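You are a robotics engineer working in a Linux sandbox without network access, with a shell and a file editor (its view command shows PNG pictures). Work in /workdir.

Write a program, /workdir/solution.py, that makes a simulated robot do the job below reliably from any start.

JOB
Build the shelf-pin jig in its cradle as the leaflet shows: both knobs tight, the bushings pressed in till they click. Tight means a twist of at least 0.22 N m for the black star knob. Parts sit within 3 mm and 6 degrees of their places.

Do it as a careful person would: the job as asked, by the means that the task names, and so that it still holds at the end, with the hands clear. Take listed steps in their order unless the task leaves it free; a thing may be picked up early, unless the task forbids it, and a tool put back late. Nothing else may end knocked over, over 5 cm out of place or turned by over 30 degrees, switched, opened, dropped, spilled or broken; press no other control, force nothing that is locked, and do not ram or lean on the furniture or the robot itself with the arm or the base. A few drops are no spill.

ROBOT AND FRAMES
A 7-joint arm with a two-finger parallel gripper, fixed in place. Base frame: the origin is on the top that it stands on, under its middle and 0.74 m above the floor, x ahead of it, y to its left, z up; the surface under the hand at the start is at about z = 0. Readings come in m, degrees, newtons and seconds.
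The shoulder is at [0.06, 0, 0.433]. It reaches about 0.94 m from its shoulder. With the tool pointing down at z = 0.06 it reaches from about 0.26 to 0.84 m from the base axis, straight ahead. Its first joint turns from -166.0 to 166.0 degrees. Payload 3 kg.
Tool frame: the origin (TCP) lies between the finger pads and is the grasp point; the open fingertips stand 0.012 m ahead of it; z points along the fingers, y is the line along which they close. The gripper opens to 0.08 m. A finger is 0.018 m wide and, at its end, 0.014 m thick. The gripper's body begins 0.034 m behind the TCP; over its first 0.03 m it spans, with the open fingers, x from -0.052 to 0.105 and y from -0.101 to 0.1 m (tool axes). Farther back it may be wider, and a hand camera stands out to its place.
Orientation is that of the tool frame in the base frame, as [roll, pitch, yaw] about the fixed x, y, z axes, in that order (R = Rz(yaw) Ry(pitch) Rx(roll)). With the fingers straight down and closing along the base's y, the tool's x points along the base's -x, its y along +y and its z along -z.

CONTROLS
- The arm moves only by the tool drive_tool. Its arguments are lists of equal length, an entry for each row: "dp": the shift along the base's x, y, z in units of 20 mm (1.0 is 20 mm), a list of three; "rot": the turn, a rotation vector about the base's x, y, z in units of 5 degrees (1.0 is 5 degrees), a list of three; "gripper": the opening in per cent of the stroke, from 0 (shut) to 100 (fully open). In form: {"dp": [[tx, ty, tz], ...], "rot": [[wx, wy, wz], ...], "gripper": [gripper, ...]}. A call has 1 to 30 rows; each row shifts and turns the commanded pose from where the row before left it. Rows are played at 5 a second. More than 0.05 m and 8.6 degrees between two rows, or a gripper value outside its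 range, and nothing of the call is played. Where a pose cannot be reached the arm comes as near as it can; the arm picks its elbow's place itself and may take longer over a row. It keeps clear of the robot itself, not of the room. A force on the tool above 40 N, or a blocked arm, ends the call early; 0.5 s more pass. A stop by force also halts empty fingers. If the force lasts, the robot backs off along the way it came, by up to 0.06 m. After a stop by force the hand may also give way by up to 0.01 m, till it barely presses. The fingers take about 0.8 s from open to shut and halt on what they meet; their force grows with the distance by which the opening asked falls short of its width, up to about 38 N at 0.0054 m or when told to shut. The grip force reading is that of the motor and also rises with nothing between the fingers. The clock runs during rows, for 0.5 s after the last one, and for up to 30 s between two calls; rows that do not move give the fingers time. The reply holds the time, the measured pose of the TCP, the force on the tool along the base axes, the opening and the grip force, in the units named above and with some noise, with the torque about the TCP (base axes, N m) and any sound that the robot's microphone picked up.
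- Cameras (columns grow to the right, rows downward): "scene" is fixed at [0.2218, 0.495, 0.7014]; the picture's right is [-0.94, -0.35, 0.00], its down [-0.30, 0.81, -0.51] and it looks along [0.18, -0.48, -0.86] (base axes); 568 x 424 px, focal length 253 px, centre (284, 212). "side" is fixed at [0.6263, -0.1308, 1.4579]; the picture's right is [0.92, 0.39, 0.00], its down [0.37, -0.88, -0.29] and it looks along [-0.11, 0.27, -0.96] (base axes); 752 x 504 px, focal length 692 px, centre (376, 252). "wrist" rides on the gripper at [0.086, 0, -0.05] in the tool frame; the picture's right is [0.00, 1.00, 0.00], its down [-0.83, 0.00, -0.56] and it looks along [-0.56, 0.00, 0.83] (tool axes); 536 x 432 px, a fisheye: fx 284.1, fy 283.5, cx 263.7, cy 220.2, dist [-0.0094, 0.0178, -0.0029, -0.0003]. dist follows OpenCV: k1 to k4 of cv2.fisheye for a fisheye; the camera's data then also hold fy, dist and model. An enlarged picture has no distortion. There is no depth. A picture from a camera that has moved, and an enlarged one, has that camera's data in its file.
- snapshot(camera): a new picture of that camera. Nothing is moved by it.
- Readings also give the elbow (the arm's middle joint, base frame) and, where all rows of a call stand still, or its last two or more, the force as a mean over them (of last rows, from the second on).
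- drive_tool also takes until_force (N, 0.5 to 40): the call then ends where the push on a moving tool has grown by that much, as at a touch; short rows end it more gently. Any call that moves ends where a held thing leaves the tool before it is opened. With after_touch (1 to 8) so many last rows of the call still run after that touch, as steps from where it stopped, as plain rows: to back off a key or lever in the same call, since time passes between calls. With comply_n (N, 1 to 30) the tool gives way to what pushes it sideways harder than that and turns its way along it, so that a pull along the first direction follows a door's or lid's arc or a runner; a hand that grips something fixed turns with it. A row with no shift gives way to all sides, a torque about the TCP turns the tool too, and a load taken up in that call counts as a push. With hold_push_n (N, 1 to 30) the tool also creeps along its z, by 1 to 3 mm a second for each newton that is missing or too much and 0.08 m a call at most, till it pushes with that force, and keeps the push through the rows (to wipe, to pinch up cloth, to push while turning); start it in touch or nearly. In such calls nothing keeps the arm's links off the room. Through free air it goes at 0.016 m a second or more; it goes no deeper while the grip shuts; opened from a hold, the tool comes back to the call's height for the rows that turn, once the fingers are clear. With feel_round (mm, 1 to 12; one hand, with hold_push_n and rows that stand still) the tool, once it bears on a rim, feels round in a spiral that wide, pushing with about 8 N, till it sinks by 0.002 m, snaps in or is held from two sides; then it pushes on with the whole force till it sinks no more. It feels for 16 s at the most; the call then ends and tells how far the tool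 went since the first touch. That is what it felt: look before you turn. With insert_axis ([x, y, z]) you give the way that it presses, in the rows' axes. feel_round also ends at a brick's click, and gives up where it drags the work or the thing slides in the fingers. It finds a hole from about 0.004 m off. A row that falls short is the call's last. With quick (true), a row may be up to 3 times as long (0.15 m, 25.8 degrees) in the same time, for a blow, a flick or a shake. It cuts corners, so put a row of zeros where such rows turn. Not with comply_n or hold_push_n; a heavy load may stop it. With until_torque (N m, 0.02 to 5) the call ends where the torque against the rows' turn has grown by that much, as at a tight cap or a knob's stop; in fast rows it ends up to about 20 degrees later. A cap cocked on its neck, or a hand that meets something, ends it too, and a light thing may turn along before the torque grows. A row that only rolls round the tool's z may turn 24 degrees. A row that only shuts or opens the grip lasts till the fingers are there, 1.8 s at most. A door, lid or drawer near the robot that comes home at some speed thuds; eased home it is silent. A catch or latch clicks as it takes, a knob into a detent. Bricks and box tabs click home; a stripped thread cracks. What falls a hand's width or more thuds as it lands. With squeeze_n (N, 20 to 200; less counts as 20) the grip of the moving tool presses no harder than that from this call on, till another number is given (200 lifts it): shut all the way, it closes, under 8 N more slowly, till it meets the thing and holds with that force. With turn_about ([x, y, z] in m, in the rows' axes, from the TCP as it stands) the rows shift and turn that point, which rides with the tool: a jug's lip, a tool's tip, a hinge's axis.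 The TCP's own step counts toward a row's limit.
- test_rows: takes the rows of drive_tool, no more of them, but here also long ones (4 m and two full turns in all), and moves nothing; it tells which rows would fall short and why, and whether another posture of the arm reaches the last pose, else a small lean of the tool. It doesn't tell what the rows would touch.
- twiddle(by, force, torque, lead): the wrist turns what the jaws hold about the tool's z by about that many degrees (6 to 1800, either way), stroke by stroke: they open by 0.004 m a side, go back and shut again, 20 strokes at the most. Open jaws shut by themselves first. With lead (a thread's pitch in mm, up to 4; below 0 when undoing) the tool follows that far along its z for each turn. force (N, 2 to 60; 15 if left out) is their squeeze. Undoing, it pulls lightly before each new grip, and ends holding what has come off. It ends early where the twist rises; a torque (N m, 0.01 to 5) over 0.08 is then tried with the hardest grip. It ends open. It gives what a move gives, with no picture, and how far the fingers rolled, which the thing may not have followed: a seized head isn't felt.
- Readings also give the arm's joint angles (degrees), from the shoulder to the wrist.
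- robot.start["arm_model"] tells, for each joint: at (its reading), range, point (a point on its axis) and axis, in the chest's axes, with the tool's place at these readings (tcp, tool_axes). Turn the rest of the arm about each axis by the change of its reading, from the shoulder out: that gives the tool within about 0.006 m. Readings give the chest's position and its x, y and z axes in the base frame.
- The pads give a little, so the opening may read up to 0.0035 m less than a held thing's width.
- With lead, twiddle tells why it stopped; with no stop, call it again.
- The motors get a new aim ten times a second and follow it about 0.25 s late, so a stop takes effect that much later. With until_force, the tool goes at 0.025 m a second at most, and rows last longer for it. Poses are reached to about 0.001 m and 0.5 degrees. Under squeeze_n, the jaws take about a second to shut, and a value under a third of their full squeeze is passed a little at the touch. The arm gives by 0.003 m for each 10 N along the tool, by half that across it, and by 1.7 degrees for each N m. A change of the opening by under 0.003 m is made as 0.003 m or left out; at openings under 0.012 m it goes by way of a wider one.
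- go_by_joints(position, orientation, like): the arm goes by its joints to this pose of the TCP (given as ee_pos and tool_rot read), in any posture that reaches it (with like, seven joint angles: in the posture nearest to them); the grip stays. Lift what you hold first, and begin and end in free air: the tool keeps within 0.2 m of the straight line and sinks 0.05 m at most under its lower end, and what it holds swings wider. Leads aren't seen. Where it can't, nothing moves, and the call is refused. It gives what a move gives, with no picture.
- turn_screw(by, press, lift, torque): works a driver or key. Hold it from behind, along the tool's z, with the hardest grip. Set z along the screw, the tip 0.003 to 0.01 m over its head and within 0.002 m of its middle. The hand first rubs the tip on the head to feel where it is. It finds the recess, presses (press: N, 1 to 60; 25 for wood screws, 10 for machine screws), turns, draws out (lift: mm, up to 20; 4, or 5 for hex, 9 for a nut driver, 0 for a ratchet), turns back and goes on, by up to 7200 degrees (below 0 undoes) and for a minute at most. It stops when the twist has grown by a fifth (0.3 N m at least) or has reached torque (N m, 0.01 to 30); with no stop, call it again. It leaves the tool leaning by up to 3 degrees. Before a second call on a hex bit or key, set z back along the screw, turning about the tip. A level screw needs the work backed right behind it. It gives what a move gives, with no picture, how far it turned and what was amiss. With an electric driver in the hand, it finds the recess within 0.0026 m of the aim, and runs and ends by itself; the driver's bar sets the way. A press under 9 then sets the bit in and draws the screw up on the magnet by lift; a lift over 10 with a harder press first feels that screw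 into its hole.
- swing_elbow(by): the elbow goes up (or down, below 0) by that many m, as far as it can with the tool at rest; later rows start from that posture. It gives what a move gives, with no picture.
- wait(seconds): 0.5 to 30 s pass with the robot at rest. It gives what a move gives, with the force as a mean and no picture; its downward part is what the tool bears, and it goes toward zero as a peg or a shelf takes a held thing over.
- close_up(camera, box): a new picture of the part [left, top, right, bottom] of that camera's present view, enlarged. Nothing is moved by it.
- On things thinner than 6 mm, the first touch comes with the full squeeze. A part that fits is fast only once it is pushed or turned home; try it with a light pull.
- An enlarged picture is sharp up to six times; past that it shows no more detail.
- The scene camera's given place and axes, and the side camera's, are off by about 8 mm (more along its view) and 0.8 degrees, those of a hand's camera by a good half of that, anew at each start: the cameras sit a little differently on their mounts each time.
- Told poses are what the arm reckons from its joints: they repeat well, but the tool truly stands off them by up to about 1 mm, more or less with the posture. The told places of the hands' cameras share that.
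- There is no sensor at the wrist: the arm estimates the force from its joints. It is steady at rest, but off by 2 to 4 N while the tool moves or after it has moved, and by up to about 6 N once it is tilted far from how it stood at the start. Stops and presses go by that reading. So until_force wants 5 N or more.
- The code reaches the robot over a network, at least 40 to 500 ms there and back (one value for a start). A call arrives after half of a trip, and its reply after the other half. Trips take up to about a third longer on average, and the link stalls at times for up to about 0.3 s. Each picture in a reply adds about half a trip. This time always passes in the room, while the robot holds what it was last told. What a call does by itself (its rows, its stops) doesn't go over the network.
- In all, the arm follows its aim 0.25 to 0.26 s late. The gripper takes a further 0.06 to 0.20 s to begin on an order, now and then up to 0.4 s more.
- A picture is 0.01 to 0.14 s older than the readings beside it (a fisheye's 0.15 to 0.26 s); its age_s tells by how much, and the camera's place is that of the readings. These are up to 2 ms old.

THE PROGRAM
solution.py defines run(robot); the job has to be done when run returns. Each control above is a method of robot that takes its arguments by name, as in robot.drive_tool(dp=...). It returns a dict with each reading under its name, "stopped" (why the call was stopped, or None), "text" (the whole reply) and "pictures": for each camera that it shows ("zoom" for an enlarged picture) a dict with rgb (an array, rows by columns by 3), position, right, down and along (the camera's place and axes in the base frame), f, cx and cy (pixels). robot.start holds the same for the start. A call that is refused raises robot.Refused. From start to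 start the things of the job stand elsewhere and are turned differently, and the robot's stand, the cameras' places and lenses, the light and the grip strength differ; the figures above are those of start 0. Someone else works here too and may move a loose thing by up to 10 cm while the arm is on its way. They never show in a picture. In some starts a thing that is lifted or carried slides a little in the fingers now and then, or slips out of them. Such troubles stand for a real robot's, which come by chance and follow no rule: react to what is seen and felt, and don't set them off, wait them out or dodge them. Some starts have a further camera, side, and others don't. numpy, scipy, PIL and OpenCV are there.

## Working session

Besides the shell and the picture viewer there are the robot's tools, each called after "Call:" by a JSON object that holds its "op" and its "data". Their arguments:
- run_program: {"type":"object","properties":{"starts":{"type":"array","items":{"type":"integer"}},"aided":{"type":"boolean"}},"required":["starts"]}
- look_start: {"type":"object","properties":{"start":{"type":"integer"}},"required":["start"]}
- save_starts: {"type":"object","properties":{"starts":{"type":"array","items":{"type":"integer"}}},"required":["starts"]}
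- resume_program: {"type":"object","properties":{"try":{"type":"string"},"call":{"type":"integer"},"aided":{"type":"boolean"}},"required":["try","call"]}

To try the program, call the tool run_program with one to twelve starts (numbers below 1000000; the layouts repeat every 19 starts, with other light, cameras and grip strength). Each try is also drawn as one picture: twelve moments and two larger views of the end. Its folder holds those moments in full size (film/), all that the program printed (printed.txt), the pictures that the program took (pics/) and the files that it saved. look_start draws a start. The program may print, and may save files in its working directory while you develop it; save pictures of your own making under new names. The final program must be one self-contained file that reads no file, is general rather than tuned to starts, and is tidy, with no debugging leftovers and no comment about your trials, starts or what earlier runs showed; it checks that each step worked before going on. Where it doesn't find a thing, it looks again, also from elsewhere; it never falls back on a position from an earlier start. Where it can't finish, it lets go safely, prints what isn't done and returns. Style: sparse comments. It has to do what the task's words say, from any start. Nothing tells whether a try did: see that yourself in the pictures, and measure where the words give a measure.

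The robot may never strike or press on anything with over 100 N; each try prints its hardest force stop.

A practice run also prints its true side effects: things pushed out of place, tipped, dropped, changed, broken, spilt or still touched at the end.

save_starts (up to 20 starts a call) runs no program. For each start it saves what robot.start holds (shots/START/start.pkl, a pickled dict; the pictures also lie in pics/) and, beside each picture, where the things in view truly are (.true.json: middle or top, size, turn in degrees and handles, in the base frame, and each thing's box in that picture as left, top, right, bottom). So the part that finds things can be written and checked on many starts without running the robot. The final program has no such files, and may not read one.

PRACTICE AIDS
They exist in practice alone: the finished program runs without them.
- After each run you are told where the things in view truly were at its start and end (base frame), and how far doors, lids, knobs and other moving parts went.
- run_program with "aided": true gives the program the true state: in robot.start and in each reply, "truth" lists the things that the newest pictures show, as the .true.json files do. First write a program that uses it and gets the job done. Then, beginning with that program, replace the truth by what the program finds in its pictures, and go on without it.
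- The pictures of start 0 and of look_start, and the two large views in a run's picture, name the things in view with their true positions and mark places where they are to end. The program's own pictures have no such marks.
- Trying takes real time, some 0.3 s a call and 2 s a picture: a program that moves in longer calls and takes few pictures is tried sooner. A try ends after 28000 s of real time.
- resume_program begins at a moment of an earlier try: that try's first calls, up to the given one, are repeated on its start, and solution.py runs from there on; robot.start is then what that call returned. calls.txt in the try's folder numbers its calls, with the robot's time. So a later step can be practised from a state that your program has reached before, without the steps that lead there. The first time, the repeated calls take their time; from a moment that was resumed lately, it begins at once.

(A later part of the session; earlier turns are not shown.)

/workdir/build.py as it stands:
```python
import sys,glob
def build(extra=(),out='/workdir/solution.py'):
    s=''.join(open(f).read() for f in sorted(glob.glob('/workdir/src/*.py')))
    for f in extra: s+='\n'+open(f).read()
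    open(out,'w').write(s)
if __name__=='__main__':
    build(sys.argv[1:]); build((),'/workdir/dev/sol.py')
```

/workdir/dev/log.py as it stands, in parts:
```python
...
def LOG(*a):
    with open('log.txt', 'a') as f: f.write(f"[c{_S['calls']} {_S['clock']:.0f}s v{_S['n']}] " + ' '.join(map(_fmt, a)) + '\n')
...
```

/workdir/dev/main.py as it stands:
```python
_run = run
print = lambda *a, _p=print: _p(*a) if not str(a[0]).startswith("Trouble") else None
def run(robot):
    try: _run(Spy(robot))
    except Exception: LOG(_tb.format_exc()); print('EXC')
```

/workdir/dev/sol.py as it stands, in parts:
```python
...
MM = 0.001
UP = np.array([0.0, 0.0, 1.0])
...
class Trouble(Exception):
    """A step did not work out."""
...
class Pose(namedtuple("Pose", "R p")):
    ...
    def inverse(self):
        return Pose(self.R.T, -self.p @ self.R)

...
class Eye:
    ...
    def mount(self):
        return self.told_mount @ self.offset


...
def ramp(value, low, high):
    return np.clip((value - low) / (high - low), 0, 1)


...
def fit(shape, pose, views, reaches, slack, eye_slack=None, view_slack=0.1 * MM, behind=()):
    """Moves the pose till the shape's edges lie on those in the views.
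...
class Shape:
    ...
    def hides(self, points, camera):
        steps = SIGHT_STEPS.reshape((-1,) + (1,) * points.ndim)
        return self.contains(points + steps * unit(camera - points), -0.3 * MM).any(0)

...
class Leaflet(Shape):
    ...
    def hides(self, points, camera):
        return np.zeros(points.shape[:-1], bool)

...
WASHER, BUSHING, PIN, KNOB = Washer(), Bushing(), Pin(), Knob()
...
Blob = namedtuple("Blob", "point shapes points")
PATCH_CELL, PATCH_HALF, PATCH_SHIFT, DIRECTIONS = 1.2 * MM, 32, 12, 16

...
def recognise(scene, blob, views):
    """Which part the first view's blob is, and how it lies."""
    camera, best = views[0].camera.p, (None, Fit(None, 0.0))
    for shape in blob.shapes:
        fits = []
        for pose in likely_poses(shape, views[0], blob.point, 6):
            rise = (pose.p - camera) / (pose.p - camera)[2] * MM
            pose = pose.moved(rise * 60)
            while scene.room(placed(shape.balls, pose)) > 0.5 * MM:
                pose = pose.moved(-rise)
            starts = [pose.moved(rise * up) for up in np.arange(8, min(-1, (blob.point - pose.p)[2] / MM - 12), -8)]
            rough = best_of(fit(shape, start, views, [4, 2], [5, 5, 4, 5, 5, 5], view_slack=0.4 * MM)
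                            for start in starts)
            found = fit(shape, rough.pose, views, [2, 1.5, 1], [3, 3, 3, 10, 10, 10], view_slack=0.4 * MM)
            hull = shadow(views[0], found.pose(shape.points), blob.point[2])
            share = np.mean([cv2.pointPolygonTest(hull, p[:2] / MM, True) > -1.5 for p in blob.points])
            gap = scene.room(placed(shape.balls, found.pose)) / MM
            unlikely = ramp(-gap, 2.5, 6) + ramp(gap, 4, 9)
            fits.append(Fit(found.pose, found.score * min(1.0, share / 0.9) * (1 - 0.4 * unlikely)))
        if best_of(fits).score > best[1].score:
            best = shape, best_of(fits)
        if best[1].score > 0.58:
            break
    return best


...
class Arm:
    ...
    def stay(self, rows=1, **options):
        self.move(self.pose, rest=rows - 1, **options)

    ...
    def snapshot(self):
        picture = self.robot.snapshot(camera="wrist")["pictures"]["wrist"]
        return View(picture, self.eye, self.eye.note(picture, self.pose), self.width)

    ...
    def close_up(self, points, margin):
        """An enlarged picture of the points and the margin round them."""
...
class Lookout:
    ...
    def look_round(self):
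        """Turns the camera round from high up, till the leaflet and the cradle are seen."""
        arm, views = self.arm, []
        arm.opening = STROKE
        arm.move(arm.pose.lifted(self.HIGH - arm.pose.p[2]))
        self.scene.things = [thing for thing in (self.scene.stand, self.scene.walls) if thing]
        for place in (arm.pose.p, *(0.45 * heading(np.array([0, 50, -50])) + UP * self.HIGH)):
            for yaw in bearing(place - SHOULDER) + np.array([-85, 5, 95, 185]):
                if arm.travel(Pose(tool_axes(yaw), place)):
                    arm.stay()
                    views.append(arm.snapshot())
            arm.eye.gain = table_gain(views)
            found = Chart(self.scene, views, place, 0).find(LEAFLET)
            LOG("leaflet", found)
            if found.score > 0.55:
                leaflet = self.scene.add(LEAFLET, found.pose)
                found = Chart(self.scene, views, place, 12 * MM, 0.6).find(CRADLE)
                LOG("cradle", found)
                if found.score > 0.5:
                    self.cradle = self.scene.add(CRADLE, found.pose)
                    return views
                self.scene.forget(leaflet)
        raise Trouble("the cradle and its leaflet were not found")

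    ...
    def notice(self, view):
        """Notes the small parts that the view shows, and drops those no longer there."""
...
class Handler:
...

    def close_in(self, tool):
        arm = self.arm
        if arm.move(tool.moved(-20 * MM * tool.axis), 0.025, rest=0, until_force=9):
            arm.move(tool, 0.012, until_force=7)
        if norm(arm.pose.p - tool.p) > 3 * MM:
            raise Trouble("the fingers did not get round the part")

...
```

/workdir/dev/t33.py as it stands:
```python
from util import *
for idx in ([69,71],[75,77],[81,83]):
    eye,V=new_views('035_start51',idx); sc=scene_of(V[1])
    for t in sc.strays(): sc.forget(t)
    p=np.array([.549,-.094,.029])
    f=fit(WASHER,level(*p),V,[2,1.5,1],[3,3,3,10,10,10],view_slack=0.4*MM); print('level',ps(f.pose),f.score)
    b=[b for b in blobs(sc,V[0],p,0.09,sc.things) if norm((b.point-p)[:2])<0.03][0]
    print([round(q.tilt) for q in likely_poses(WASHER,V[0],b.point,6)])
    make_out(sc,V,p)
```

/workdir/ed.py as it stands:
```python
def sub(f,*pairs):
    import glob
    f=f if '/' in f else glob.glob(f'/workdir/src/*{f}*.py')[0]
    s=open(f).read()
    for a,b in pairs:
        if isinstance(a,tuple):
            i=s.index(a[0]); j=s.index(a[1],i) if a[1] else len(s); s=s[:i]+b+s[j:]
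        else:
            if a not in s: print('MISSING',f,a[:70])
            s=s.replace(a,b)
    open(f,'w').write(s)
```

```bash
cd /workdir; python3 - <<'E'
from ed import sub
sub('e_z_parts',
('''            unlikely = ramp(-gap, 2.5, 6) + ramp(gap, 4, 9)
''','''            unlikely = ramp(-gap, 2.5, 6) + ramp(gap - PEG_SHOULDER * (shape is WASHER), 4, 9)
'''),
('''PATCH_CELL, PATCH_HALF,''','''PEG_SHOULDER = 8  # How far over its holder a washer may sit (mm).
PATCH_CELL, PATCH_HALF,'''))
sub('h_handling',
(('''        arm.stay()
        view = arm.close_up(thing.pose.p, 35 * MM)''','    def close_in'),
'''        grasp = thing.pose.inverse() @ tool
        if not self.scene.hides(arm.pose(arm.eye.mount.p), thing.pose.p[None] + UP * 4 * MM, [thing])[0]:
            self.last_look(thing)
        self.close_in(thing.pose @ grasp)

    def last_look(self, thing):
        arm = self.arm
        arm.stay()
        view = arm.close_up(thing.pose.p, 35 * MM) if isinstance(thing.shape, Turned) else arm.snapshot()
        found = fit(thing.shape, thing.pose, [view], [4, 2, 1], [3, 3, 0.3, 0, 0, 1])
        LOG("last look", found)
        if found.score < 0.36:
            self.lookout.notice(arm.snapshot())
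            raise Trouble(f"the {thing.shape.name} is not where it was")
        thing.pose = found.pose

'''))
E
cd dev; python3 t33.py | grep recog; cd ..; for s in washer bushing knob "index pin"; do echo -n "$s: "; grep -h "recognised $s" runs/03[45]*/log.txt | sed 's/.*score //' | awk '$1>0.33 && $1<0.6 {print $1}' | sort -n | tr '\n' ' '; echo; done; echo last; grep -h "last look" runs/03[45]*/log.txt | sed 's/.*score //' | sort -n | head -22 | tr '\n' ' '; echo; echo seen;  grep -h "seen in" runs/03[45]*/log.txt | awk '{print $NF}' | sort -n | head -22 | tr '\n' ' '; echo; echo hand; grep -h "in hand" runs/03[45]*/log.txt | sed 's/.*score //' | awk '{print $1}' | sort -n | head -12 | tr '\n' ' '; echo; for k in "] leaflet" "] cradle" "located fence" "located guide" "] fence" "] guide plate" "] plate rest" "] knob holder" "] bushing holder"; do echo -n "$k: "; grep -h "$k" runs/03[45]*/log.txt | sed 's/.*score //' | sort -n | head -5 | tr '\n' ' '; echo; done; grep -h "] red" runs/03[45]*/log.txt | sed 's/.*red//' | sort | uniq -c | head
```

```text
  recognised washer [548.96 -94.31  29.8 ] yaw -109.76 tilt 0.2 score 0.82 [washer; bushing] 
  recognised washer [548.94 -94.32  29.8 ] yaw -178.61 tilt 0.7 score 0.79 [washer; bushing] 
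  recognised washer [549.1  -94.35  29.19] yaw -158.57 tilt 0.7 score 0.82 [washer; bushing] 
washer: 0.45 0.46 0.51 0.51 0.51 0.51 0.51 0.51 0.52 0.52 0.52 0.52 0.52 0.52 0.53 0.53 0.53 0.53 0.53 0.53 0.53 0.53 0.53 0.53 0.54 0.54 0.54 0.55 0.55 0.55 0.55 0.55 0.55 0.55 0.55 0.56 0.56 0.56 0.56 0.56 0.56 0.57 0.57 0.58 0.59 
bushing: 0.47 0.48 0.48 0.55 0.55 0.56 0.57 0.57 
knob: 0.46 0.55 0.57 
index pin: 0.34 0.39 0.41 0.41 0.41 0.41 0.43 0.43 0.44 0.44 0.44 0.45 0.45 0.45 0.45 0.45 0.46 0.46 0.46 0.47 0.47 
last
0.06 0.12 0.31 0.32 0.33 0.34 0.38 0.38 0.58 0.60 0.60 0.62 0.62 0.63 0.63 0.63 0.63 0.64 0.64 0.65 0.65 0.65 
seen
0.1118 0.1315 0.5205 0.5622 0.5735 0.5804 0.5913 0.5987 0.6074 0.6076 0.6131 0.6146 0.6197 0.6206 0.6211 0.6213 0.6234 0.6244 0.6258 0.626 0.6276 0.6281 
hand
0.23 0.35 0.44 0.46 0.46 0.47 0.47 0.48 0.50 0.50 0.50 0.50 
] leaflet: 0.28 0.37 0.41 0.43 0.44 
] cradle: 0.60 0.61 0.63 0.65 0.65 
located fence: 0.71 0.72 0.72 0.73 0.73 
located guide: 0.69 0.69 0.70 0.71 0.72 
] fence: 0.69 0.70 0.70 0.72 0.73 
] guide plate: 0.28 0.68 0.68 0.70 0.70 
] plate rest: 0.18 0.29 0.32 0.45 0.61 
] knob holder: 0.87 0.89 0.89 0.90 0.91 
] bushing holder: 0.82 0.86 0.88 0.89 0.91 
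      1  [1; 0.8763]
     19  [1; 1]
```

```bash
cd /workdir; grep "recognised index pin" runs/03[45]*/log.txt | awk '{s=$0; sub(/.*score /,"",s); if (s+0<0.6) print}' | sed 's/runs\///; s/\/log.txt//' | tr -s ' ' | cut -c1-160 | head -30; for d in runs/03[45]*; do echo -n "${d: -2}: "; grep -h "\] leaflet\|\] cradle" $d/log.txt | sed 's/.*score //' | tr '\n' ' '; done
```

```text
034_start40:[c800 1351s v193] recognised index pin [481.36 296.08 56.32] yaw -81.70 tilt 12.2@45 score 0.41 [index pin] on plate
034_start40:[c800 1351s v193] recognised index pin [484.93 296.51 55.76] yaw 5.87 tilt 8.9@129 score 0.43 [index pin] on plate
034_start42:[c879 1598s v209] recognised index pin [507.66 163.72 55.76] yaw -50.63 tilt 11.4@73 score 0.46 [index pin] on plate
034_start43:[c773 1394s v184] recognised index pin [267.01 54.52 54.92] yaw 158.95 tilt 10.6@-63 score 0.41 [index pin] on plate
034_start43:[c773 1394s v184] recognised index pin [270.51 53.21 55.31] yaw 74.62 tilt 10.0@-157 score 0.46 [index pin] 
034_start44:[c736 1063s v182] recognised index pin [243.48 381.08 55.58] yaw -115.85 tilt 9.9@12 score 0.47 [index pin] on plate
034_start45:[c864 1297s v200] recognised index pin [298.84 -5.67 56.04] yaw 142.63 tilt 10.9@-159 score 0.44 [index pin] on plate
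034_start46:[c717 1061s v176] recognised index pin [190.52 355.13 56.37] yaw -110.91 tilt 10.8@22 score 0.45 [index pin] on plate
034_start48:[c767 1200s v187] recognised index pin [ 290.71 -496.64 56.31] yaw -171.43 tilt 9.6@-49 score 0.45 [index pin] on plate
034_start52:[c739 1131s v182] recognised index pin [203.32 408.95 56.63] yaw -111.62 tilt 10.1@14 score 0.45 [index pin] on plate
035_start50:[c881 1431s v213] recognised index pin [466.32 130.82 55.74] yaw 71.28 tilt 7.7@-158 score 0.44 [index pin] 
035_start51:[c897 1373s v208] recognised index pin [417.39 -33.37 55.86] yaw 45.15 tilt 8.3@14 score 0.45 [index pin] on plate
035_start53:[c772 1346s v184] recognised index pin [348.37 -44.63 65.39] yaw -170.06 tilt 46.1@-3 score 0.23 [index pin] 
035_start53:[c772 1346s v184] recognised index pin [352.63 -44.57 55.16] yaw 95.94 tilt 3.4@-95 score 0.39 [index pin] on plate
035_start54:[c854 1544s v214] recognised index pin [412.73 37.76 55.86] yaw -10.93 tilt 11.0@55 score 0.41 [index pin] 
035_start54:[c854 1544s v214] recognised index pin [416.01 38.05 56.04] yaw 8.57 tilt 10.2@130 score 0.44 [index pin] on plate
035_start55:[c993 1491s v244] recognised index pin [257.63 363.75 69.52] yaw -153.03 tilt 170.1@-37 score 0.33 [index pin] on plate
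035_start55:[c993 1491s v244] recognised index pin [249.48 359.75 59.48] yaw -148.23 tilt 34.8@28 score 0.34 [index pin] 
035_start55:[c993 1491s v244] recognised index pin [257.98 365.88 58.02] yaw 131.50 tilt 8.2@-109 score 0.31 [index pin] on plate
035_start56:[c808 1476s v197] recognised index pin [327.58 27.33 54.9 ] yaw -141.12 tilt 6.4@12 score 0.43 [index pin] on plate
035_start57:[c864 1375s v221] recognised index pin [505.02 251.14 56.17] yaw -43.25 tilt 10.3@84 score 0.46 [index pin] on plate
035_start58:[c872 1400s v208] recognised index pin [466.33 211.21 56.26] yaw 90.26 tilt 10.6@135 score 0.45 [index pin] on plate
035_start60:[c802 1225s v201] recognised index pin [454.91 129.76 56.23] yaw -141.99 tilt 10.8@-20 score 0.47 [index pin] on plate
035_start66:[c814 1397s v188] recognised index pin [315.09 -29.02 54.79] yaw 163.84 tilt 7.2@-162 score 0.41 [index pin] on plate
40: 0.92 0.65 42: 0.89 0.72 43: 0.87 0.79 44: 0.64 0.77 45: 0.82 0.60 46: 0.89 0.67 47: 0.44 0.79 0.65 48: 0.90 0.79 49: 0.86 0.61 52: 0.91 0.80 50: 0.41 0.79 0.63 51: 0.90 0.79 53: 0.86 0.67 54: 0.43 0.91 0.81 55: 0.86 0.78 56: 0.46 0.88 0.81 57: 0.88 0.78 58: 0.92 0.73 60: 0.37 0.77 0.69 66: 0.28 0.93 0.80 
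```

```bash
cd /workdir; python3 final.py; python3 build.py dev/log.py dev/main.py; df -h /workdir | tail -1
```

```text
UNUSED run
LOCAL edges {'camera'}
LOCAL hides {'camera'}
LOCAL matches {'score'}
2218 lines
/dev/vda        252G  9.2G   72G  12% /
```

Call:
{"op": "run_program", "data": {"starts": [2000,2001,2002,2003,2005,2006,2008,2009,2012,2013,2016,2018]}}

```text
start 2000: the program ran to its end; ended at 1229 s after 811 calls; force stops 1, the hardest at 40 N; side effects: none; picture: runs/036_start2000/film.png
truly, at the start (base frame, m): studded maple fence middle [0.394, 0.055, 0.027], turned -132.0 degrees; blue guide plate middle [0.186, -0.244, 0.018], turned -52.0 degrees; red index pin middle [0.544, 0.105, 0.018], turned 165.0 degrees; white nylon washer middle [0.289, -0.165, 0.029], turned -132.0 degrees; white nylon washer middle [0.33, -0.202, 0.029], turned -132.0 degrees; steel drill bushing middle [0.501, 0.09, 0.011], turned -65.0 degrees; steel drill bushing middle [0.303, 0.35, 0.011], turned -34.0 degrees; steel drill bushing middle [0.457, 0.038, 0.011], turned -112.0 degrees; steel drill bushing middle [0.263, 0.232, 0.011], turned 152.0 degrees; steel drill bushing middle [0.579, 0.139, 0.011], turned -163.0 degrees; black star knob middle [0.372, 0.148, 0.023], turned -85.0 degrees; black star knob middle [0.276, 0.153, 0.011], turned 109.0 degrees; jig leaflet middle [0.627, -0.025, 0.133], turned -129.0 degrees; knob holder middle [0.255, -0.135, 0.017], turned -132.0 degrees
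truly, at the end (base frame, m): studded maple fence middle [0.345, 0.094, 0.039], turned -129.0 degrees; blue guide plate middle [0.331, 0.105, 0.044], turned -129.0 degrees; red index pin middle [0.267, 0.054, 0.055], turned 52.0 degrees; white nylon washer middle [0.42, 0.185, 0.053], turned -41.0 degrees; white nylon washer middle [0.271, 0.003, 0.053], turned -161.0 degrees; steel drill bushing middle [0.288, 0.078, 0.049], turned 174.0 degrees; steel drill bushing middle [0.349, 0.152, 0.049], turned -68.0 degrees; steel drill bushing middle [0.308, 0.103, 0.049], turned -133.0 degrees; steel drill bushing middle [0.369, 0.177, 0.049], turned 146.0 degrees; steel drill bushing middle [0.328, 0.128, 0.049], turned -82.0 degrees; black star knob middle [0.419, 0.185, 0.067], turned 177.0 degrees; black star knob middle [0.27, 0.004, 0.067], turned 101.0 degrees; jig leaflet middle [0.627, -0.025, 0.133], turned -129.0 degrees; knob holder middle [0.255, -0.135, 0.017], turned -132.0 degrees; bushing holder middle [0.503, 0.314, 0.009], turned -129.0 degrees
The jig is built.

start 2001: the program ran to its end; ended at 1098 s after 758 calls; force stops 0; side effects: none; picture: runs/036_start2001/film.png
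truly, at the start (base frame, m): studded maple fence middle [0.406, 0.627, 0.027], turned 85.0 degrees; blue guide plate middle [0.342, 0.01, 0.006], turned -126.0 degrees; red index pin middle [0.217, 0.548, 0.018], turned 146.0 degrees; white nylon washer middle [0.285, 0.245, 0.029], turned -88.0 degrees; white nylon washer middle [0.34, 0.247, 0.029], turned -88.0 degrees; steel drill bushing middle [0.411, 0.443, 0.011], turned -174.0 degrees; steel drill bushing middle [0.129, 0.697, 0.011], turned -164.0 degrees; steel drill bushing middle [0.201, 0.593, 0.011], turned 75.0 degrees; steel drill bushing middle [0.341, 0.632, 0.011], turned -8.0 degrees; steel drill bushing middle [0.351, 0.539, 0.01], turned -99.0 degrees; black star knob middle [0.274, 0.518, 0.023], turned 134.0 degrees; black star knob middle [0.426, 0.246, 0.011], turned 92.0 degrees; plate rest middle [0.256, 0.09, 0.006], turned -95.0 degrees; knob holder middle [0.24, 0.243, 0.017], turned -88.0 degrees; jig leaflet middle [0.6, 0.461, 0.133], turned -89.0 degrees
truly, at the end (base frame, m): studded maple fence middle [0.288, 0.459, 0.039], turned 85.0 degrees; blue guide plate middle [0.271, 0.46, 0.044], turned -95.0 degrees; red index pin middle [0.247, 0.383, 0.055], turned 95.0 degrees; white nylon washer middle [0.277, 0.342, 0.053], turned -69.0 degrees; white nylon washer middle [0.3, 0.577, 0.053], turned -96.0 degrees; steel drill bushing middle [0.249, 0.414, 0.049], turned -131.0 degrees; steel drill bushing middle [0.252, 0.446, 0.049], turned 159.0 degrees; steel drill bushing middle [0.261, 0.542, 0.049], turned 103.0 degrees; steel drill bushing middle [0.258, 0.51, 0.049], turned -34.0 degrees; steel drill bushing middle [0.255, 0.478, 0.049], turned -89.0 degrees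; black star knob middle [0.299, 0.578, 0.067], turned 107.0 degrees; black star knob middle [0.277, 0.343, 0.067], turned 107.0 degrees; knob holder middle [0.24, 0.243, 0.017], turned -88.0 degrees; jig leaflet middle [0.6, 0.461, 0.133], turned -89.0 degrees; plate rest middle [0.256, 0.09, 0.006], turned -95.0 degrees
The jig is built.

start 2002: the program ran to its end; ended at 1443 s after 794 calls; force stops 1, the hardest at 47 N; side effects: none; picture: runs/036_start2002/film.png
truly, at the start (base frame, m): studded maple fence middle [0.484, -0.039, 0.027], turned -139.0 degrees; blue guide plate middle [0.111, -0.286, 0.018], turned -28.0 degrees; red index pin middle [0.416, 0.308, 0.018], turned 0.0 degrees; white nylon washer middle [0.266, -0.17, 0.029], turned -130.0 degrees; white nylon washer middle [0.309, -0.206, 0.029], turned -130.0 degrees; steel drill bushing middle [0.255, 0.097, 0.011], turned 102.0 degrees; steel drill bushing middle [0.317, 0.265, 0.011], turned 1.0 degrees; steel drill bushing middle [0.6, 0.376, 0.011], turned 92.0 degrees; steel drill bushing middle [0.314, 0.173, 0.011], turned -26.0 degrees; steel drill bushing middle [0.548, 0.157, 0.009], turned -38.0 degrees; black star knob middle [0.421, 0.063, 0.023], turned -138.0 degrees; black star knob middle [0.306, 0.084, 0.013], turned 61.0 degrees; jig leaflet middle [0.554, -0.197, 0.133], turned -136.0 degrees; knob holder middle [0.232, -0.142, 0.017], turned -130.0 degrees
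truly, at the end (base frame, m): studded maple fence middle [0.376, 0.031, 0.039], turned -131.0 degrees; blue guide plate middle [0.363, 0.042, 0.044], turned -131.0 degrees; red index pin middle [0.296, -0.007, 0.055], turned -65.0 degrees; white nylon washer middle [0.298, -0.057, 0.053], turned -116.0 degrees; white nylon washer middle [0.453, 0.119, 0.053], turned -92.0 degrees; steel drill bushing middle [0.403, 0.113, 0.049], turned 99.0 degrees; steel drill bushing middle [0.361, 0.065, 0.049], turned -109.0 degrees; steel drill bushing middle [0.318, 0.017, 0.049], turned 98.0 degrees; steel drill bushing middle [0.339, 0.041, 0.049], turned -103.0 degrees; steel drill bushing middle [0.382, 0.089, 0.049], turned -93.0 degrees; black star knob middle [0.297, -0.059, 0.067], turned -159.0 degrees; black star knob middle [0.453, 0.12, 0.067], turned 91.0 degrees; jig leaflet middle [0.554, -0.197, 0.133], turned -136.0 degrees; knob holder middle [0.232, -0.142, 0.017], turned -130.0 degrees; bushing holder middle [0.613, 0.214, 0.009], turned -122.0 degrees
The jig is built.

start 2003: the program ran to its end; ended at 1197 s after 717 calls; force stops 0; side effects: none; picture: runs/036_start2003/film.png
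truly, at the start (base frame, m): studded maple fence middle [0.332, 0.478, 0.027], turned -84.0 degrees; blue guide plate middle [0.398, 0.083, 0.018], turned 2.0 degrees; red index pin middle [0.052, 0.681, 0.018], turned 69.0 degrees; white nylon washer middle [0.287, 0.192, 0.029], turned -92.0 degrees; white nylon washer middle [0.342, 0.19, 0.029], turned -92.0 degrees; steel drill bushing middle [0.081, 0.572, 0.011], turned 172.0 degrees; steel drill bushing middle [0.338, 0.694, 0.011], turned -37.0 degrees; steel drill bushing middle [0.244, 0.572, 0.011], turned -4.0 degrees; steel drill bushing middle [0.056, 0.528, 0.011], turned -151.0 degrees; steel drill bushing middle [0.38, 0.593, 0.011], turned 6.0 degrees; black star knob middle [0.19, 0.42, 0.023], turned -88.0 degrees; black star knob middle [0.39, 0.196, 0.013], turned -24.0 degrees; bushing holder middle [0.171, 0.706, 0.009], turned -84.0 degrees
truly, at the end (base frame, m): studded maple fence middle [0.219, 0.44, 0.039], turned -84.0 degrees; blue guide plate middle [0.202, 0.437, 0.044], turned -84.0 degrees; red index pin middle [0.194, 0.356, 0.055], turned -1.0 degrees; white nylon washer middle [0.207, 0.557, 0.053], turned -118.0 degrees; white nylon washer middle [0.232, 0.323, 0.053], turned -40.0 degrees; steel drill bushing middle [0.187, 0.42, 0.049], turned -130.0 degrees; steel drill bushing middle [0.18, 0.483, 0.049], turned 66.0 degrees; steel drill bushing middle [0.176, 0.515, 0.049], turned 18.0 degrees; steel drill bushing middle [0.183, 0.451, 0.049], turned -87.0 degrees; steel drill bushing middle [0.19, 0.388, 0.049], turned 87.0 degrees; black star knob middle [0.205, 0.556, 0.067], turned -140.0 degrees; black star knob middle [0.232, 0.323, 0.067], turned 143.0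 degrees; knob holder middle [0.242, 0.194, 0.017], turned -92.0 degrees; jig leaflet middle [0.534, 0.53, 0.133], turned -79.0 degrees; plate rest middle [0.398, 0.083, 0.006], turned -88.0 degrees
The jig is built.

start 2005: the program ran to its end; ended at 1155 s after 774 calls; force stops 0; side effects: none; picture: runs/036_start2005/film.png
truly, at the start (base frame, m): studded maple fence middle [0.389, -0.377, 0.027], turned -88.0 degrees; blue guide plate middle [0.279, -0.788, 0.018], turned 19.0 degrees; red index pin middle [0.414, -0.162, 0.018], turned 98.0 degrees; white nylon washer middle [0.302, -0.649, 0.029], turned -93.0 degrees; white nylon washer middle [0.357, -0.652, 0.029], turned -93.0 degrees; steel drill bushing middle [0.43, -0.212, 0.011], turned -64.0 degrees; steel drill bushing middle [0.077, -0.205, 0.011], turned -91.0 degrees; steel drill bushing middle [0.459, -0.485, 0.011], turned -28.0 degrees; steel drill bushing middle [0.271, -0.235, 0.011], turned 45.0 degrees; steel drill bushing middle [0.433, -0.058, 0.011], turned 156.0 degrees; black star knob middle [0.178, -0.513, 0.011], turned 14.0 degrees; black star knob middle [0.306, -0.353, 0.023], turned 153.0 degrees; knob holder middle [0.257, -0.647, 0.017], turned -93.0 degrees; plate rest middle [0.279, -0.788, 0.006], turned -71.0 degrees
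truly, at the end (base frame, m): studded maple fence middle [0.321, -0.416, 0.039], turned -85.0 degrees; blue guide plate middle [0.304, -0.419, 0.044], turned -85.0 degrees; red index pin middle [0.293, -0.5, 0.055], turned 119.0 degrees; white nylon washer middle [0.331, -0.534, 0.053], turned -99.0 degrees; white nylon washer middle [0.311, -0.299, 0.053], turned -106.0 degrees; steel drill bushing middle [0.282, -0.372, 0.049], turned -47.0 degrees; steel drill bushing middle [0.291, -0.468, 0.049], turned 64.0 degrees; steel drill bushing middle [0.285, -0.404, 0.049], turned -54.0 degrees; steel drill bushing middle [0.28, -0.34, 0.049], turned 40.0 degrees; steel drill bushing middle [0.288, -0.436, 0.049], turned 104.0 degrees; black star knob middle [0.332, -0.534, 0.067], turned 3.0 degrees; black star knob middle [0.31, -0.298, 0.067], turned 167.0 degrees; knob holder middle [0.257, -0.647, 0.017], turned -93.0 degrees; jig leaflet middle [0.633, -0.436, 0.133], turned -93.0 degrees; plate rest middle [0.265, -0.782, 0.006], turned -71.0 degrees
The jig is built.

start 2006: the program ran to its end; ended at 1353 s after 779 calls; force stops 1, the hardest at 40 N; side effects: none; picture: runs/036_start2006/film.png
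truly, at the start (base frame, m): studded maple fence middle [0.349, -0.268, 0.027], turned -171.0 degrees; blue guide plate middle [-0.048, -0.326, 0.018], turned -74.0 degrees; red index pin middle [0.481, -0.112, 0.018], turned -177.0 degrees; white nylon washer middle [0.121, -0.282, 0.029], turned 177.0 degrees; white nylon washer middle [0.118, -0.337, 0.029], turned 177.0 degrees; steel drill bushing middle [0.571, -0.056, 0.011], turned -7.0 degrees; steel drill bushing middle [0.438, -0.338, 0.011], turned 96.0 degrees; steel drill bushing middle [0.742, -0.228, 0.011], turned -45.0 degrees; steel drill bushing middle [0.419, -0.113, 0.011], turned -51.0 degrees; steel drill bushing middle [0.532, -0.213, 0.011], turned 136.0 degrees; black star knob middle [0.177, -0.176, 0.022], turned -5.0 degrees; black star knob middle [0.3, -0.166, 0.023], turned 132.0 degrees; jig leaflet middle [0.341, -0.516, 0.133], turned -176.0 degrees; knob holder middle [0.123, -0.237, 0.017], turned 177.0 degrees
truly, at the end (base frame, m): studded maple fence middle [0.352, -0.203, 0.039], turned -180.0 degrees; blue guide plate middle [0.352, -0.186, 0.044], turned 180.0 degrees; red index pin middle [0.272, -0.168, 0.055], turned 83.0 degrees; white nylon washer middle [0.469, -0.204, 0.053], turned -89.0 degrees; white nylon washer middle [0.234, -0.203, 0.053], turned -141.0 degrees; steel drill bushing middle [0.4, -0.169, 0.049], turned -79.0 degrees; steel drill bushing middle [0.368, -0.169, 0.049], turned 47.0 degrees; steel drill bushing middle [0.304, -0.169, 0.049], turned 24.0 degrees; steel drill bushing middle [0.336, -0.169, 0.049], turned -163.0 degrees; steel drill bushing middle [0.432, -0.169, 0.049], turned 120.0 degrees; black star knob middle [0.47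, -0.204, 0.067], turned -69.0 degrees; black star knob middle [0.233, -0.205, 0.067], turned -122.0 degrees; jig leaflet middle [0.341, -0.516, 0.133], turned -176.0 degrees; knob holder middle [0.123, -0.237, 0.017], turned 177.0 degrees; bushing holder middle [0.622, -0.185, 0.009], turned -180.0 degrees; plate rest middle [-0.001, -0.275, 0.006], turned 163.0 degrees
The jig is built.

start 2008: the program ran to its end; ended at 1619 s after 951 calls; force stops 2, the hardest at 42 N; side effects: none; picture: runs/036_start2008/film.png
truly, at the start (base frame, m): studded maple fence middle [0.451, 0.112, 0.027], turned 143.0 degrees; blue guide plate middle [0.627, -0.288, 0.018], turned 17.0 degrees; red index pin middle [0.247, 0.153, 0.018], turned 59.0 degrees; white nylon washer middle [0.513, -0.136, 0.029], turned -40.0 degrees; white nylon washer middle [0.549, -0.094, 0.029], turned -40.0 degrees; steel drill bushing middle [0.242, -0.108, 0.011], turned 60.0 degrees; steel drill bushing middle [0.254, 0.347, 0.011], turned 50.0 degrees; steel drill bushing middle [0.292, 0.199, 0.011], turned 97.0 degrees; steel drill bushing middle [0.177, 0.049, 0.011], turned -130.0 degrees; steel drill bushing middle [0.33, 0.167, 0.009], turned 168.0 degrees; black star knob middle [0.361, -0.075, 0.011], turned -165.0 degrees; black star knob middle [0.269, 0.023, 0.011], turned -153.0 degrees; knob holder middle [0.484, -0.171, 0.017], turned -40.0 degrees; plate rest middle [0.627, -0.288, 0.006], turned -73.0 degrees
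truly, at the end (base frame, m): studded maple fence middle [0.385, 0.047, 0.039], turned 137.0 degrees; blue guide plate middle [0.373, 0.034, 0.044], turned -42.0 degrees; red index pin middle [0.421, -0.032, 0.055], turned 105.0 degrees; white nylon washer middle [0.472, -0.033, 0.053], turned -29.0 degrees; white nylon washer middle [0.298, 0.127, 0.053], turned 150.0 degrees; steel drill bushing middle [0.373, 0.011, 0.049], turned 5.0 degrees; steel drill bushing middle [0.326, 0.054, 0.049], turned -143.0 degrees; steel drill bushing middle [0.35, 0.033, 0.049], turned 178.0 degrees; steel drill bushing middle [0.302, 0.076, 0.049], turned -94.0 degrees; steel drill bushing middle [0.397, -0.011, 0.049], turned 117.0 degrees; black star knob middle [0.297, 0.127, 0.067], turned -178.0 degrees; black star knob middle [0.471, -0.033, 0.067], turned -164.0 degrees; knob holder middle [0.484, -0.171, 0.017], turned -40.0 degrees; jig leaflet middle [0.552, 0.31, 0.133], turned -42.0 degrees; plate rest middle [0.627, -0.288, 0.006], turned -73.0 degrees
The jig is built.

start 2009: the program ran to its end; ended at 1120 s after 744 calls; force stops 0; side effects: none; picture: runs/036_start2009/film.png
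truly, at the start (base frame, m): studded maple fence middle [0.315, 0.499, 0.027], turned -85.0 degrees; blue guide plate middle [0.376, 0.075, 0.016], turned 143.0 degrees; red index pin middle [0.148, 0.439, 0.018], turned -51.0 degrees; white nylon washer middle [0.238, 0.264, 0.029], turned -95.0 degrees; white nylon washer middle [0.293, 0.26, 0.029], turned -95.0 degrees; steel drill bushing middle [0.062, 0.614, 0.011], turned 73.0 degrees; steel drill bushing middle [0.039, 0.789, 0.009], turned -100.0 degrees; steel drill bushing middle [0.263, 0.643, 0.011], turned -82.0 degrees; steel drill bushing middle [0.274, 0.536, 0.011], turned 74.0 degrees; steel drill bushing middle [0.364, 0.683, 0.011], turned -21.0 degrees; black star knob middle [0.384, 0.407, 0.011], turned -98.0 degrees; black star knob middle [0.204, 0.459, 0.023], turned 124.0 degrees
truly, at the end (base frame, m): studded maple fence middle [0.232, 0.492, 0.039], turned -85.0 degrees; blue guide plate middle [0.215, 0.49, 0.044], turned -85.0 degrees; red index pin middle [0.205, 0.409, 0.055], turned -126.0 degrees; white nylon washer middle [0.243, 0.375, 0.053], turned -79.0 degrees; white nylon washer middle [0.222, 0.608, 0.053], turned 63.0 degrees; steel drill bushing middle [0.191, 0.568, 0.049], turned 63.0 degrees; steel drill bushing middle [0.197, 0.504, 0.049], turned -124.0 degrees; steel drill bushing middle [0.194, 0.536, 0.049], turned -19.0 degrees; steel drill bushing middle [0.199, 0.472, 0.049], turned 26.0 degrees; steel drill bushing middle [0.202, 0.44, 0.049], turned -44.0 degrees; black star knob middle [0.242, 0.373, 0.067], turned -129.0 degrees; black star knob middle [0.22, 0.609, 0.067], turned 176.0 degrees; knob holder middle [0.193, 0.268, 0.017], turned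 -95.0 degrees; jig leaflet middle [0.535, 0.496, 0.133], turned -80.0 degrees; plate rest middle [0.269, 0.123, 0.006], turned -85.0 degrees; bushing holder middle [0.147, 0.734, 0.009], turned -90.0 degrees
The jig is built.

start 2012: the program ran to its end; ended at 1145 s after 791 calls; force stops 0; side effects: none; picture: runs/036_start2012/film.png
truly, at the start (base frame, m): studded maple fence middle [0.355, 0.463, 0.027], turned -90.0 degrees; blue guide plate middle [0.296, 0.057, 0.018], turned -14.0 degrees; red index pin middle [0.395, 0.413, 0.018], turned -169.0 degrees; white nylon washer middle [0.332, 0.206, 0.029], turned -88.0 degrees; white nylon washer middle [0.387, 0.207, 0.029], turned -88.0 degrees; steel drill bushing middle [0.061, 0.568, 0.011], turned 70.0 degrees; steel drill bushing middle [0.41, 0.683, 0.011], turned -7.0 degrees; steel drill bushing middle [0.144, 0.751, 0.011], turned -2.0 degrees; steel drill bushing middle [0.163, 0.555, 0.011], turned 140.0 degrees; steel drill bushing middle [0.021, 0.522, 0.011], turned -155.0 degrees; black star knob middle [0.419, 0.311, 0.011], turned -31.0 degrees; black star knob middle [0.377, 0.139, 0.016], turned 171.0 degrees; jig leaflet middle [0.573, 0.392, 0.133], turned -89.0 degrees; knob holder middle [0.287, 0.204, 0.017], turned -88.0 degrees; plate rest middle [0.296, 0.057, 0.006], turned -104.0 degrees
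truly, at the end (base frame, m): studded maple fence middle [0.292, 0.444, 0.039], turned -90.0 degrees; blue guide plate middle [0.275, 0.445, 0.044], turned -90.0 degrees; red index pin middle [0.257, 0.365, 0.055], turned 130.0 degrees; white nylon washer middle [0.292, 0.563, 0.053], turned -21.0 degrees; white nylon washer middle [0.292, 0.327, 0.053], turned -60.0 degrees; steel drill bushing middle [0.258, 0.525, 0.049], turned 38.0 degrees; steel drill bushing middle [0.258, 0.493, 0.049], turned -13.0 degrees; steel drill bushing middle [0.257, 0.397, 0.049], turned 56.0 degrees; steel drill bushing middle [0.258, 0.461, 0.049], turned 95.0 degrees; steel drill bushing middle [0.257, 0.429, 0.049], turned -166.0 degrees; black star knob middle [0.291, 0.326, 0.067], turned -162.0 degrees; black star knob middle [0.292, 0.561, 0.067], turned -83.0 degrees; knob holder middle [0.287, 0.204, 0.017], turned -88.0 degrees; jig leaflet middle [0.573, 0.392, 0.133], turned -89.0 degrees; plate rest middle [0.296, 0.057, 0.006], turned -104.0 degrees
The jig is built.

start 2013: the program ran to its end; ended at 1119 s after 774 calls; force stops 1, the hardest at 40 N; side effects: none; picture: runs/036_start2013/film.png
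truly, at the start (base frame, m): studded maple fence middle [0.435, 0.002, 0.027], turned 55.0 degrees; blue guide plate middle [0.171, -0.259, 0.018], turned -26.0 degrees; red index pin middle [0.691, 0.175, 0.018], turned -50.0 degrees; white nylon washer middle [0.299, -0.19, 0.029], turned -125.0 degrees; white nylon washer middle [0.344, -0.221, 0.029], turned -125.0 degrees; steel drill bushing middle [0.609, 0.106, 0.011], turned 113.0 degrees; steel drill bushing middle [0.332, 0.198, 0.011], turned -103.0 degrees; steel drill bushing middle [0.687, 0.355, 0.011], turned -133.0 degrees; steel drill bushing middle [0.335, 0.131, 0.011], turned 31.0 degrees; steel drill bushing middle [0.439, 0.243, 0.011], turned -52.0 degrees; black star knob middle [0.222, 0.13, 0.011], turned -152.0 degrees; black star knob middle [0.389, 0.068, 0.023], turned 4.0 degrees; jig leaflet middle [0.676, -0.071, 0.133], turned -133.0 degrees; knob holder middle [0.262, -0.164, 0.017], turned -125.0 degrees; bushing holder middle [0.568, 0.286, 0.009], turned -130.0 degrees
truly, at the end (base frame, m): studded maple fence middle [0.408, 0.068, 0.039], turned 50.0 degrees; blue guide plate middle [0.394, 0.079, 0.044], turned -130.0 degrees; red index pin middle [0.33, 0.029, 0.055], turned -97.0 degrees; white nylon washer middle [0.483, 0.159, 0.053], turned -39.0 degrees; white nylon washer middle [0.333, -0.022, 0.053], turned 103.0 degrees; steel drill bushing middle [0.392, 0.102, 0.049], turned 78.0 degrees; steel drill bushing middle [0.371, 0.078, 0.049], turned -121.0 degrees; steel drill bushing middle [0.351, 0.053, 0.049], turned -30.0 degrees; steel drill bushing middle [0.433, 0.151, 0.049], turned 39.0 degrees; steel drill bushing middle [0.412, 0.127, 0.049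], turned -135.0 degrees; black star knob middle [0.483, 0.159, 0.067], turned 125.0 degrees; black star knob middle [0.333, -0.023, 0.067], turned -28.0 degrees; jig leaflet middle [0.676, -0.071, 0.133], turned -133.0 degrees; knob holder middle [0.262, -0.164, 0.017], turned -125.0 degrees; bushing holder middle [0.568, 0.286, 0.009], turned -130.0 degrees
The jig is built.

start 2016: the program ran to its end; ended at 1148 s after 788 calls; force stops 0; side effects: none; picture: runs/036_start2016/film.png
truly, at the start (base frame, m): studded maple fence middle [0.389, 0.401, 0.027], turned 5.0 degrees; blue guide plate middle [0.781, 0.387, 0.018], turned 117.0 degrees; red index pin middle [0.434, 0.207, 0.018], turned 44.0 degrees; white nylon washer middle [0.619, 0.356, 0.029], turned -2.0 degrees; white nylon washer middle [0.622, 0.411, 0.029], turned -2.0 degrees; steel drill bushing middle [0.279, 0.103, 0.011], turned 160.0 degrees; steel drill bushing middle [0.409, 0.251, 0.011], turned -164.0 degrees; steel drill bushing middle [0.236, 0.139, 0.011], turned 22.0 degrees; steel drill bushing middle [-0.002, 0.308, 0.011], turned 106.0 degrees; steel drill bushing middle [0.2, 0.402, 0.011], turned -139.0 degrees; black star knob middle [0.403, 0.477, 0.011], turned 136.0 degrees; black star knob middle [0.517, 0.473, 0.011], turned 81.0 degrees
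truly, at the end (base frame, m): studded maple fence middle [0.398, 0.325, 0.039], turned 6.0 degrees; blue guide plate middle [0.401, 0.307, 0.044], turned 6.0 degrees; red index pin middle [0.482, 0.299, 0.055], turned 110.0 degrees; white nylon washer middle [0.281, 0.313, 0.053], turned 40.0 degrees; white nylon washer middle [0.515, 0.337, 0.053], turned -121.0 degrees; steel drill bushing middle [0.355, 0.285, 0.049], turned 90.0 degrees; steel drill bushing middle [0.323, 0.282, 0.049], turned 179.0 degrees; steel drill bushing middle [0.418, 0.292, 0.049], turned -150.0 degrees; steel drill bushing middle [0.45, 0.295, 0.049], turned 19.0 degrees; steel drill bushing middle [0.387, 0.288, 0.049], turned 150.0 degrees; black star knob middle [0.514, 0.338, 0.067], turned 148.0 degrees; black star knob middle [0.28, 0.314, 0.067], turned 103.0 degrees; knob holder middle [0.617, 0.311, 0.017], turned -2.0 degrees; jig leaflet middle [0.338, 0.626, 0.133], turned 5.0 degrees; plate rest middle [0.781, 0.387, 0.006], turned 27.0 degrees
The jig is built.

start 2018: the program ran to its end; ended at 2202 s after 1229 calls; force stops 0; side effects: none; picture: runs/036_start2018/film.png
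truly, at the start (base frame, m): studded maple fence middle [0.44, 0.286, 0.027], turned -13.0 degrees; blue guide plate middle [0.84, 0.154, 0.018], turned 98.0 degrees; red index pin middle [0.302, 0.091, 0.018], turned -149.0 degrees; white nylon washer middle [0.697, 0.246, 0.029], turned 0.0 degrees; white nylon washer middle [0.696, 0.301, 0.029], turned 0.0 degrees; steel drill bushing middle [0.074, 0.249, 0.011], turned 149.0 degrees; steel drill bushing middle [0.437, 0.125, 0.011], turned -39.0 degrees; steel drill bushing middle [0.237, -0.05, 0.011], turned -99.0 degrees; steel drill bushing middle [0.151, 0.299, 0.011], turned 63.0 degrees; steel drill bushing middle [0.397, 0.36, 0.011], turned 163.0 degrees; black star knob middle [0.602, 0.109, 0.011], turned 15.0 degrees; black star knob middle [0.612, 0.161, 0.013], turned -52.0 degrees; jig leaflet middle [0.429, 0.499, 0.133], turned -4.0 degrees; knob holder middle [0.697, 0.201, 0.017], turned 0.0 degrees; bushing holder middle [0.159, 0.186, 0.009], turned -1.0 degrees
truly, at the end (base frame, m): studded maple fence middle [0.429, 0.202, 0.039], turned -1.0 degrees; blue guide plate middle [0.43, 0.184, 0.044], turned 0.0 degrees; red index pin middle [0.509, 0.166, 0.055], turned -169.0 degrees; white nylon washer middle [0.546, 0.2, 0.053], turned -30.0 degrees; white nylon washer middle [0.311, 0.203, 0.053], turned 2.0 degrees; steel drill bushing middle [0.445, 0.167, 0.049], turned -44.0 degrees; steel drill bushing middle [0.349, 0.167, 0.049], turned -35.0 degrees; steel drill bushing middle [0.477, 0.167, 0.049], turned -11.0 degrees; steel drill bushing middle [0.381, 0.167, 0.049], turned -38.0 degrees; steel drill bushing middle [0.413, 0.167, 0.049], turned 58.0 degrees; black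 star knob middle [0.546, 0.2, 0.067], turned -122.0 degrees; black star knob middle [0.312, 0.202, 0.067], turned -51.0 degrees; knob holder middle [0.697, 0.201, 0.017], turned 0.0 degrees; jig leaflet middle [0.429, 0.499, 0.133], turned -4.0 degrees; plate rest middle [0.84, 0.154, 0.006], turned 8.0 degrees
The jig is built.
```

```bash
cd /workdir; for d in runs/036*; do echo "== ${d: -4}"; grep -h "TROUBLE\|thud\|drag\|blocked" $d/log.txt | tr -s ' ' | cut -c1-110; done; grep "DONE\|grasp\|park" runs/036_start2018/log.txt | tr -s ' ' | sed 's/ tool.*//; s/ yaw [-0-9.]*//g' | cut -c1-100 | sed -n '14,70p'
```

```text
== 2000
[c284 386s v75] TROUBLE the knob is not where it was
== 2001
[c61 86s v23] TROUBLE the knob is not where it was
== 2002
== 2003
== 2005
[c128 176s v38] drag guide plate [ 279.12 -788.05 18.97] yaw 19.34 tilt 0.7 [-30.31 17.5 0. ] [ 279.12 -791.13
[c159 220s v45] TROUBLE the guide plate has turned in the fingers
== 2006
[c105 182s v29] TROUBLE the knob is not where it was
== 2008
[c622 1145s v142] TROUBLE the bushing slipped out of the fingers
[c810 1422s v181] TROUBLE the bushing slipped out of the fingers
== 2009
== 2012
== 2013
[c260 326s v70] TROUBLE the fingers missed the knob
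== 2016
[c125 183s v38] drag guide plate [781.5 387.49 19.04] yaw 116.82 tilt 0.4 [-30.31 -17.5 0. ] [785.27 389.67 39
[c176 254s v50] TROUBLE the fingers did not get round the part
== 2018
[c633 1217s v153] TROUBLE the bushing slipped out of the fingers
[c780 1453s v189] drag bushing [ 73.41 248.96 10.45] yaw 12.33 tilt 0.5 [ 0. 35. 0.] [ 73.41 244.61 35.88] yaw
[c805 1499s v194] TROUBLE the fingers missed the bushing
[c822 1535s v198] drag bushing [ 80.95 241.36 8.58] yaw -76.23 tilt 84.2@14 [-9.06 33.81 0. ] [ 80.95 237.01 3
[c841 1584s v202] drag bushing [ 79.02 249.11 10.97] yaw -75.23 tilt 92.5@15 [ 0. 35. 0.] [ 79.02 244.75 35.3 
[c861 1632s v206] drag bushing [ 70.51 260.54 8.88] yaw -100.29 tilt 68.7@-13 [ 0. 35. 0.] [ 70.51 256.19 36.0
[c1034 1918s v243] TROUBLE the bushing slipped out of the fingers
[c1097 2008s v259] TROUBLE the bushing slipped out of the fingers
[c276 431s v76] grasp knob [523.64 -65.95 11.55] tilt 0.6
[c374 695s v96] DONE knob 1
[c385 713s v100] grasp knob [600.39 107.68 11.44] tilt 179.5
[c397 734s v102] park [520. -60. 19.71] tilt 126.0@-150 [515.79 -60.62 19.05] tilt 96.6@-150
[c419 768s v107] grasp knob [524.11 -51.74 14.13] tilt 52.4@-153
[c524 1054s v128] DONE knob 2
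[c535 1072s v132] grasp bushing [436.93 124.51 10.52] tilt 2.5@-87
[c560 1107s v138] DONE bushing 1
[c567 1121s v138] DONE click 1
[c582 1142s v142] grasp bushing [150.9 298.94 10.04] tilt 0.4
[c608 1178s v148] DONE bushing 2
[c615 1191s v148] DONE click 2
[c626 1206s v152] grasp bushing [397.02 360.1 10.18] tilt 0.4
[c656 1251s v161] grasp bushing [372.65 356.49 9.23] tilt 90.0@-172
[c671 1278s v163] park [520. -60. 24.76] tilt 122.0@146 [513.23 -53.8 11.3 ] tilt 2.0@82
[c691 1306s v168] grasp bushing [507.19 -49.73 8.39] tilt 68.3@40
[c704 1330s v170] park [520. -60. 22.89] tilt 140.0@-60 [522.37 -64.37 11.05] tilt 0.7
[c725 1359s v175] grasp bushing [522.67 -63.06 10.14] tilt 0.3
[c750 1394s v181] DONE bushing 3
[c757 1407s v181] DONE click 3
[c799 1489s v193] grasp bushing [ 73.16 265.22 10.11] tilt 83.3@89
[c880 1673s v210] grasp bushing [ 66.06 276.19 8.93] tilt 68.7@23
[c896 1702s v212] park [520. -60. 18.11] tilt 171.0@-90 [515.7 -61.45 9.83] tilt 79.9@-92
[c915 1729s v217] grasp bushing [502.44 -55.8 8.51] tilt 68.8@-121
[c928 1751s v219] park [520. -60. 20.53] tilt 133.0@-150 [514.97 -62.97 11.06] tilt 0.7
[c948 1779s v224] grasp bushing [515.58 -62.81 10.32] tilt 0.3
[c973 1816s v230] DONE bushing 4
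[c980 1829s v230] DONE click 4
[c994 1857s v234] grasp bushing [236.05 -49.89 10.61] tilt 0.4
[c1005 1876s v236] park [520. -60. 24.46] tilt 158.0@180 [516.83 -60.04 11.02] tilt 0.2
[c1024 1902s v241] grasp bushing [516.74 -59.39 10.21] tilt 0.4
[c1056 1945s v251] grasp bushing [560.02 104.38 8.08] tilt 68.3@-129
[c1070 1969s v253] park [520. -60. 24.68] tilt 163.0@-60 [523.06 -65.17 11.03] tilt 0.4
[c1089 1995s v258] grasp bushing [522.67 -63.51 10.27] tilt 0.2
[c1117 2032s v267] grasp bushing [483.13 -16.87 9.5 ] tilt 94.4@-50
[c1129 2055s v269] park [ 520. -100. 19.83] tilt 126.0@-120 [ 517.77 -104.17 11.41] tilt 5.9@-134
[c1148 2081s v274] grasp bushing [ 518.72 -102.62 10.13] tilt 0.3
[c1173 2116s v280] DONE bushing 5
[c1180 2129s v280] DONE click 5
[c1194 2150s v284] grasp index pin [302.08 90.98 17.84] tilt 0.3
[c1227 2195s v293] DONE index pin
```

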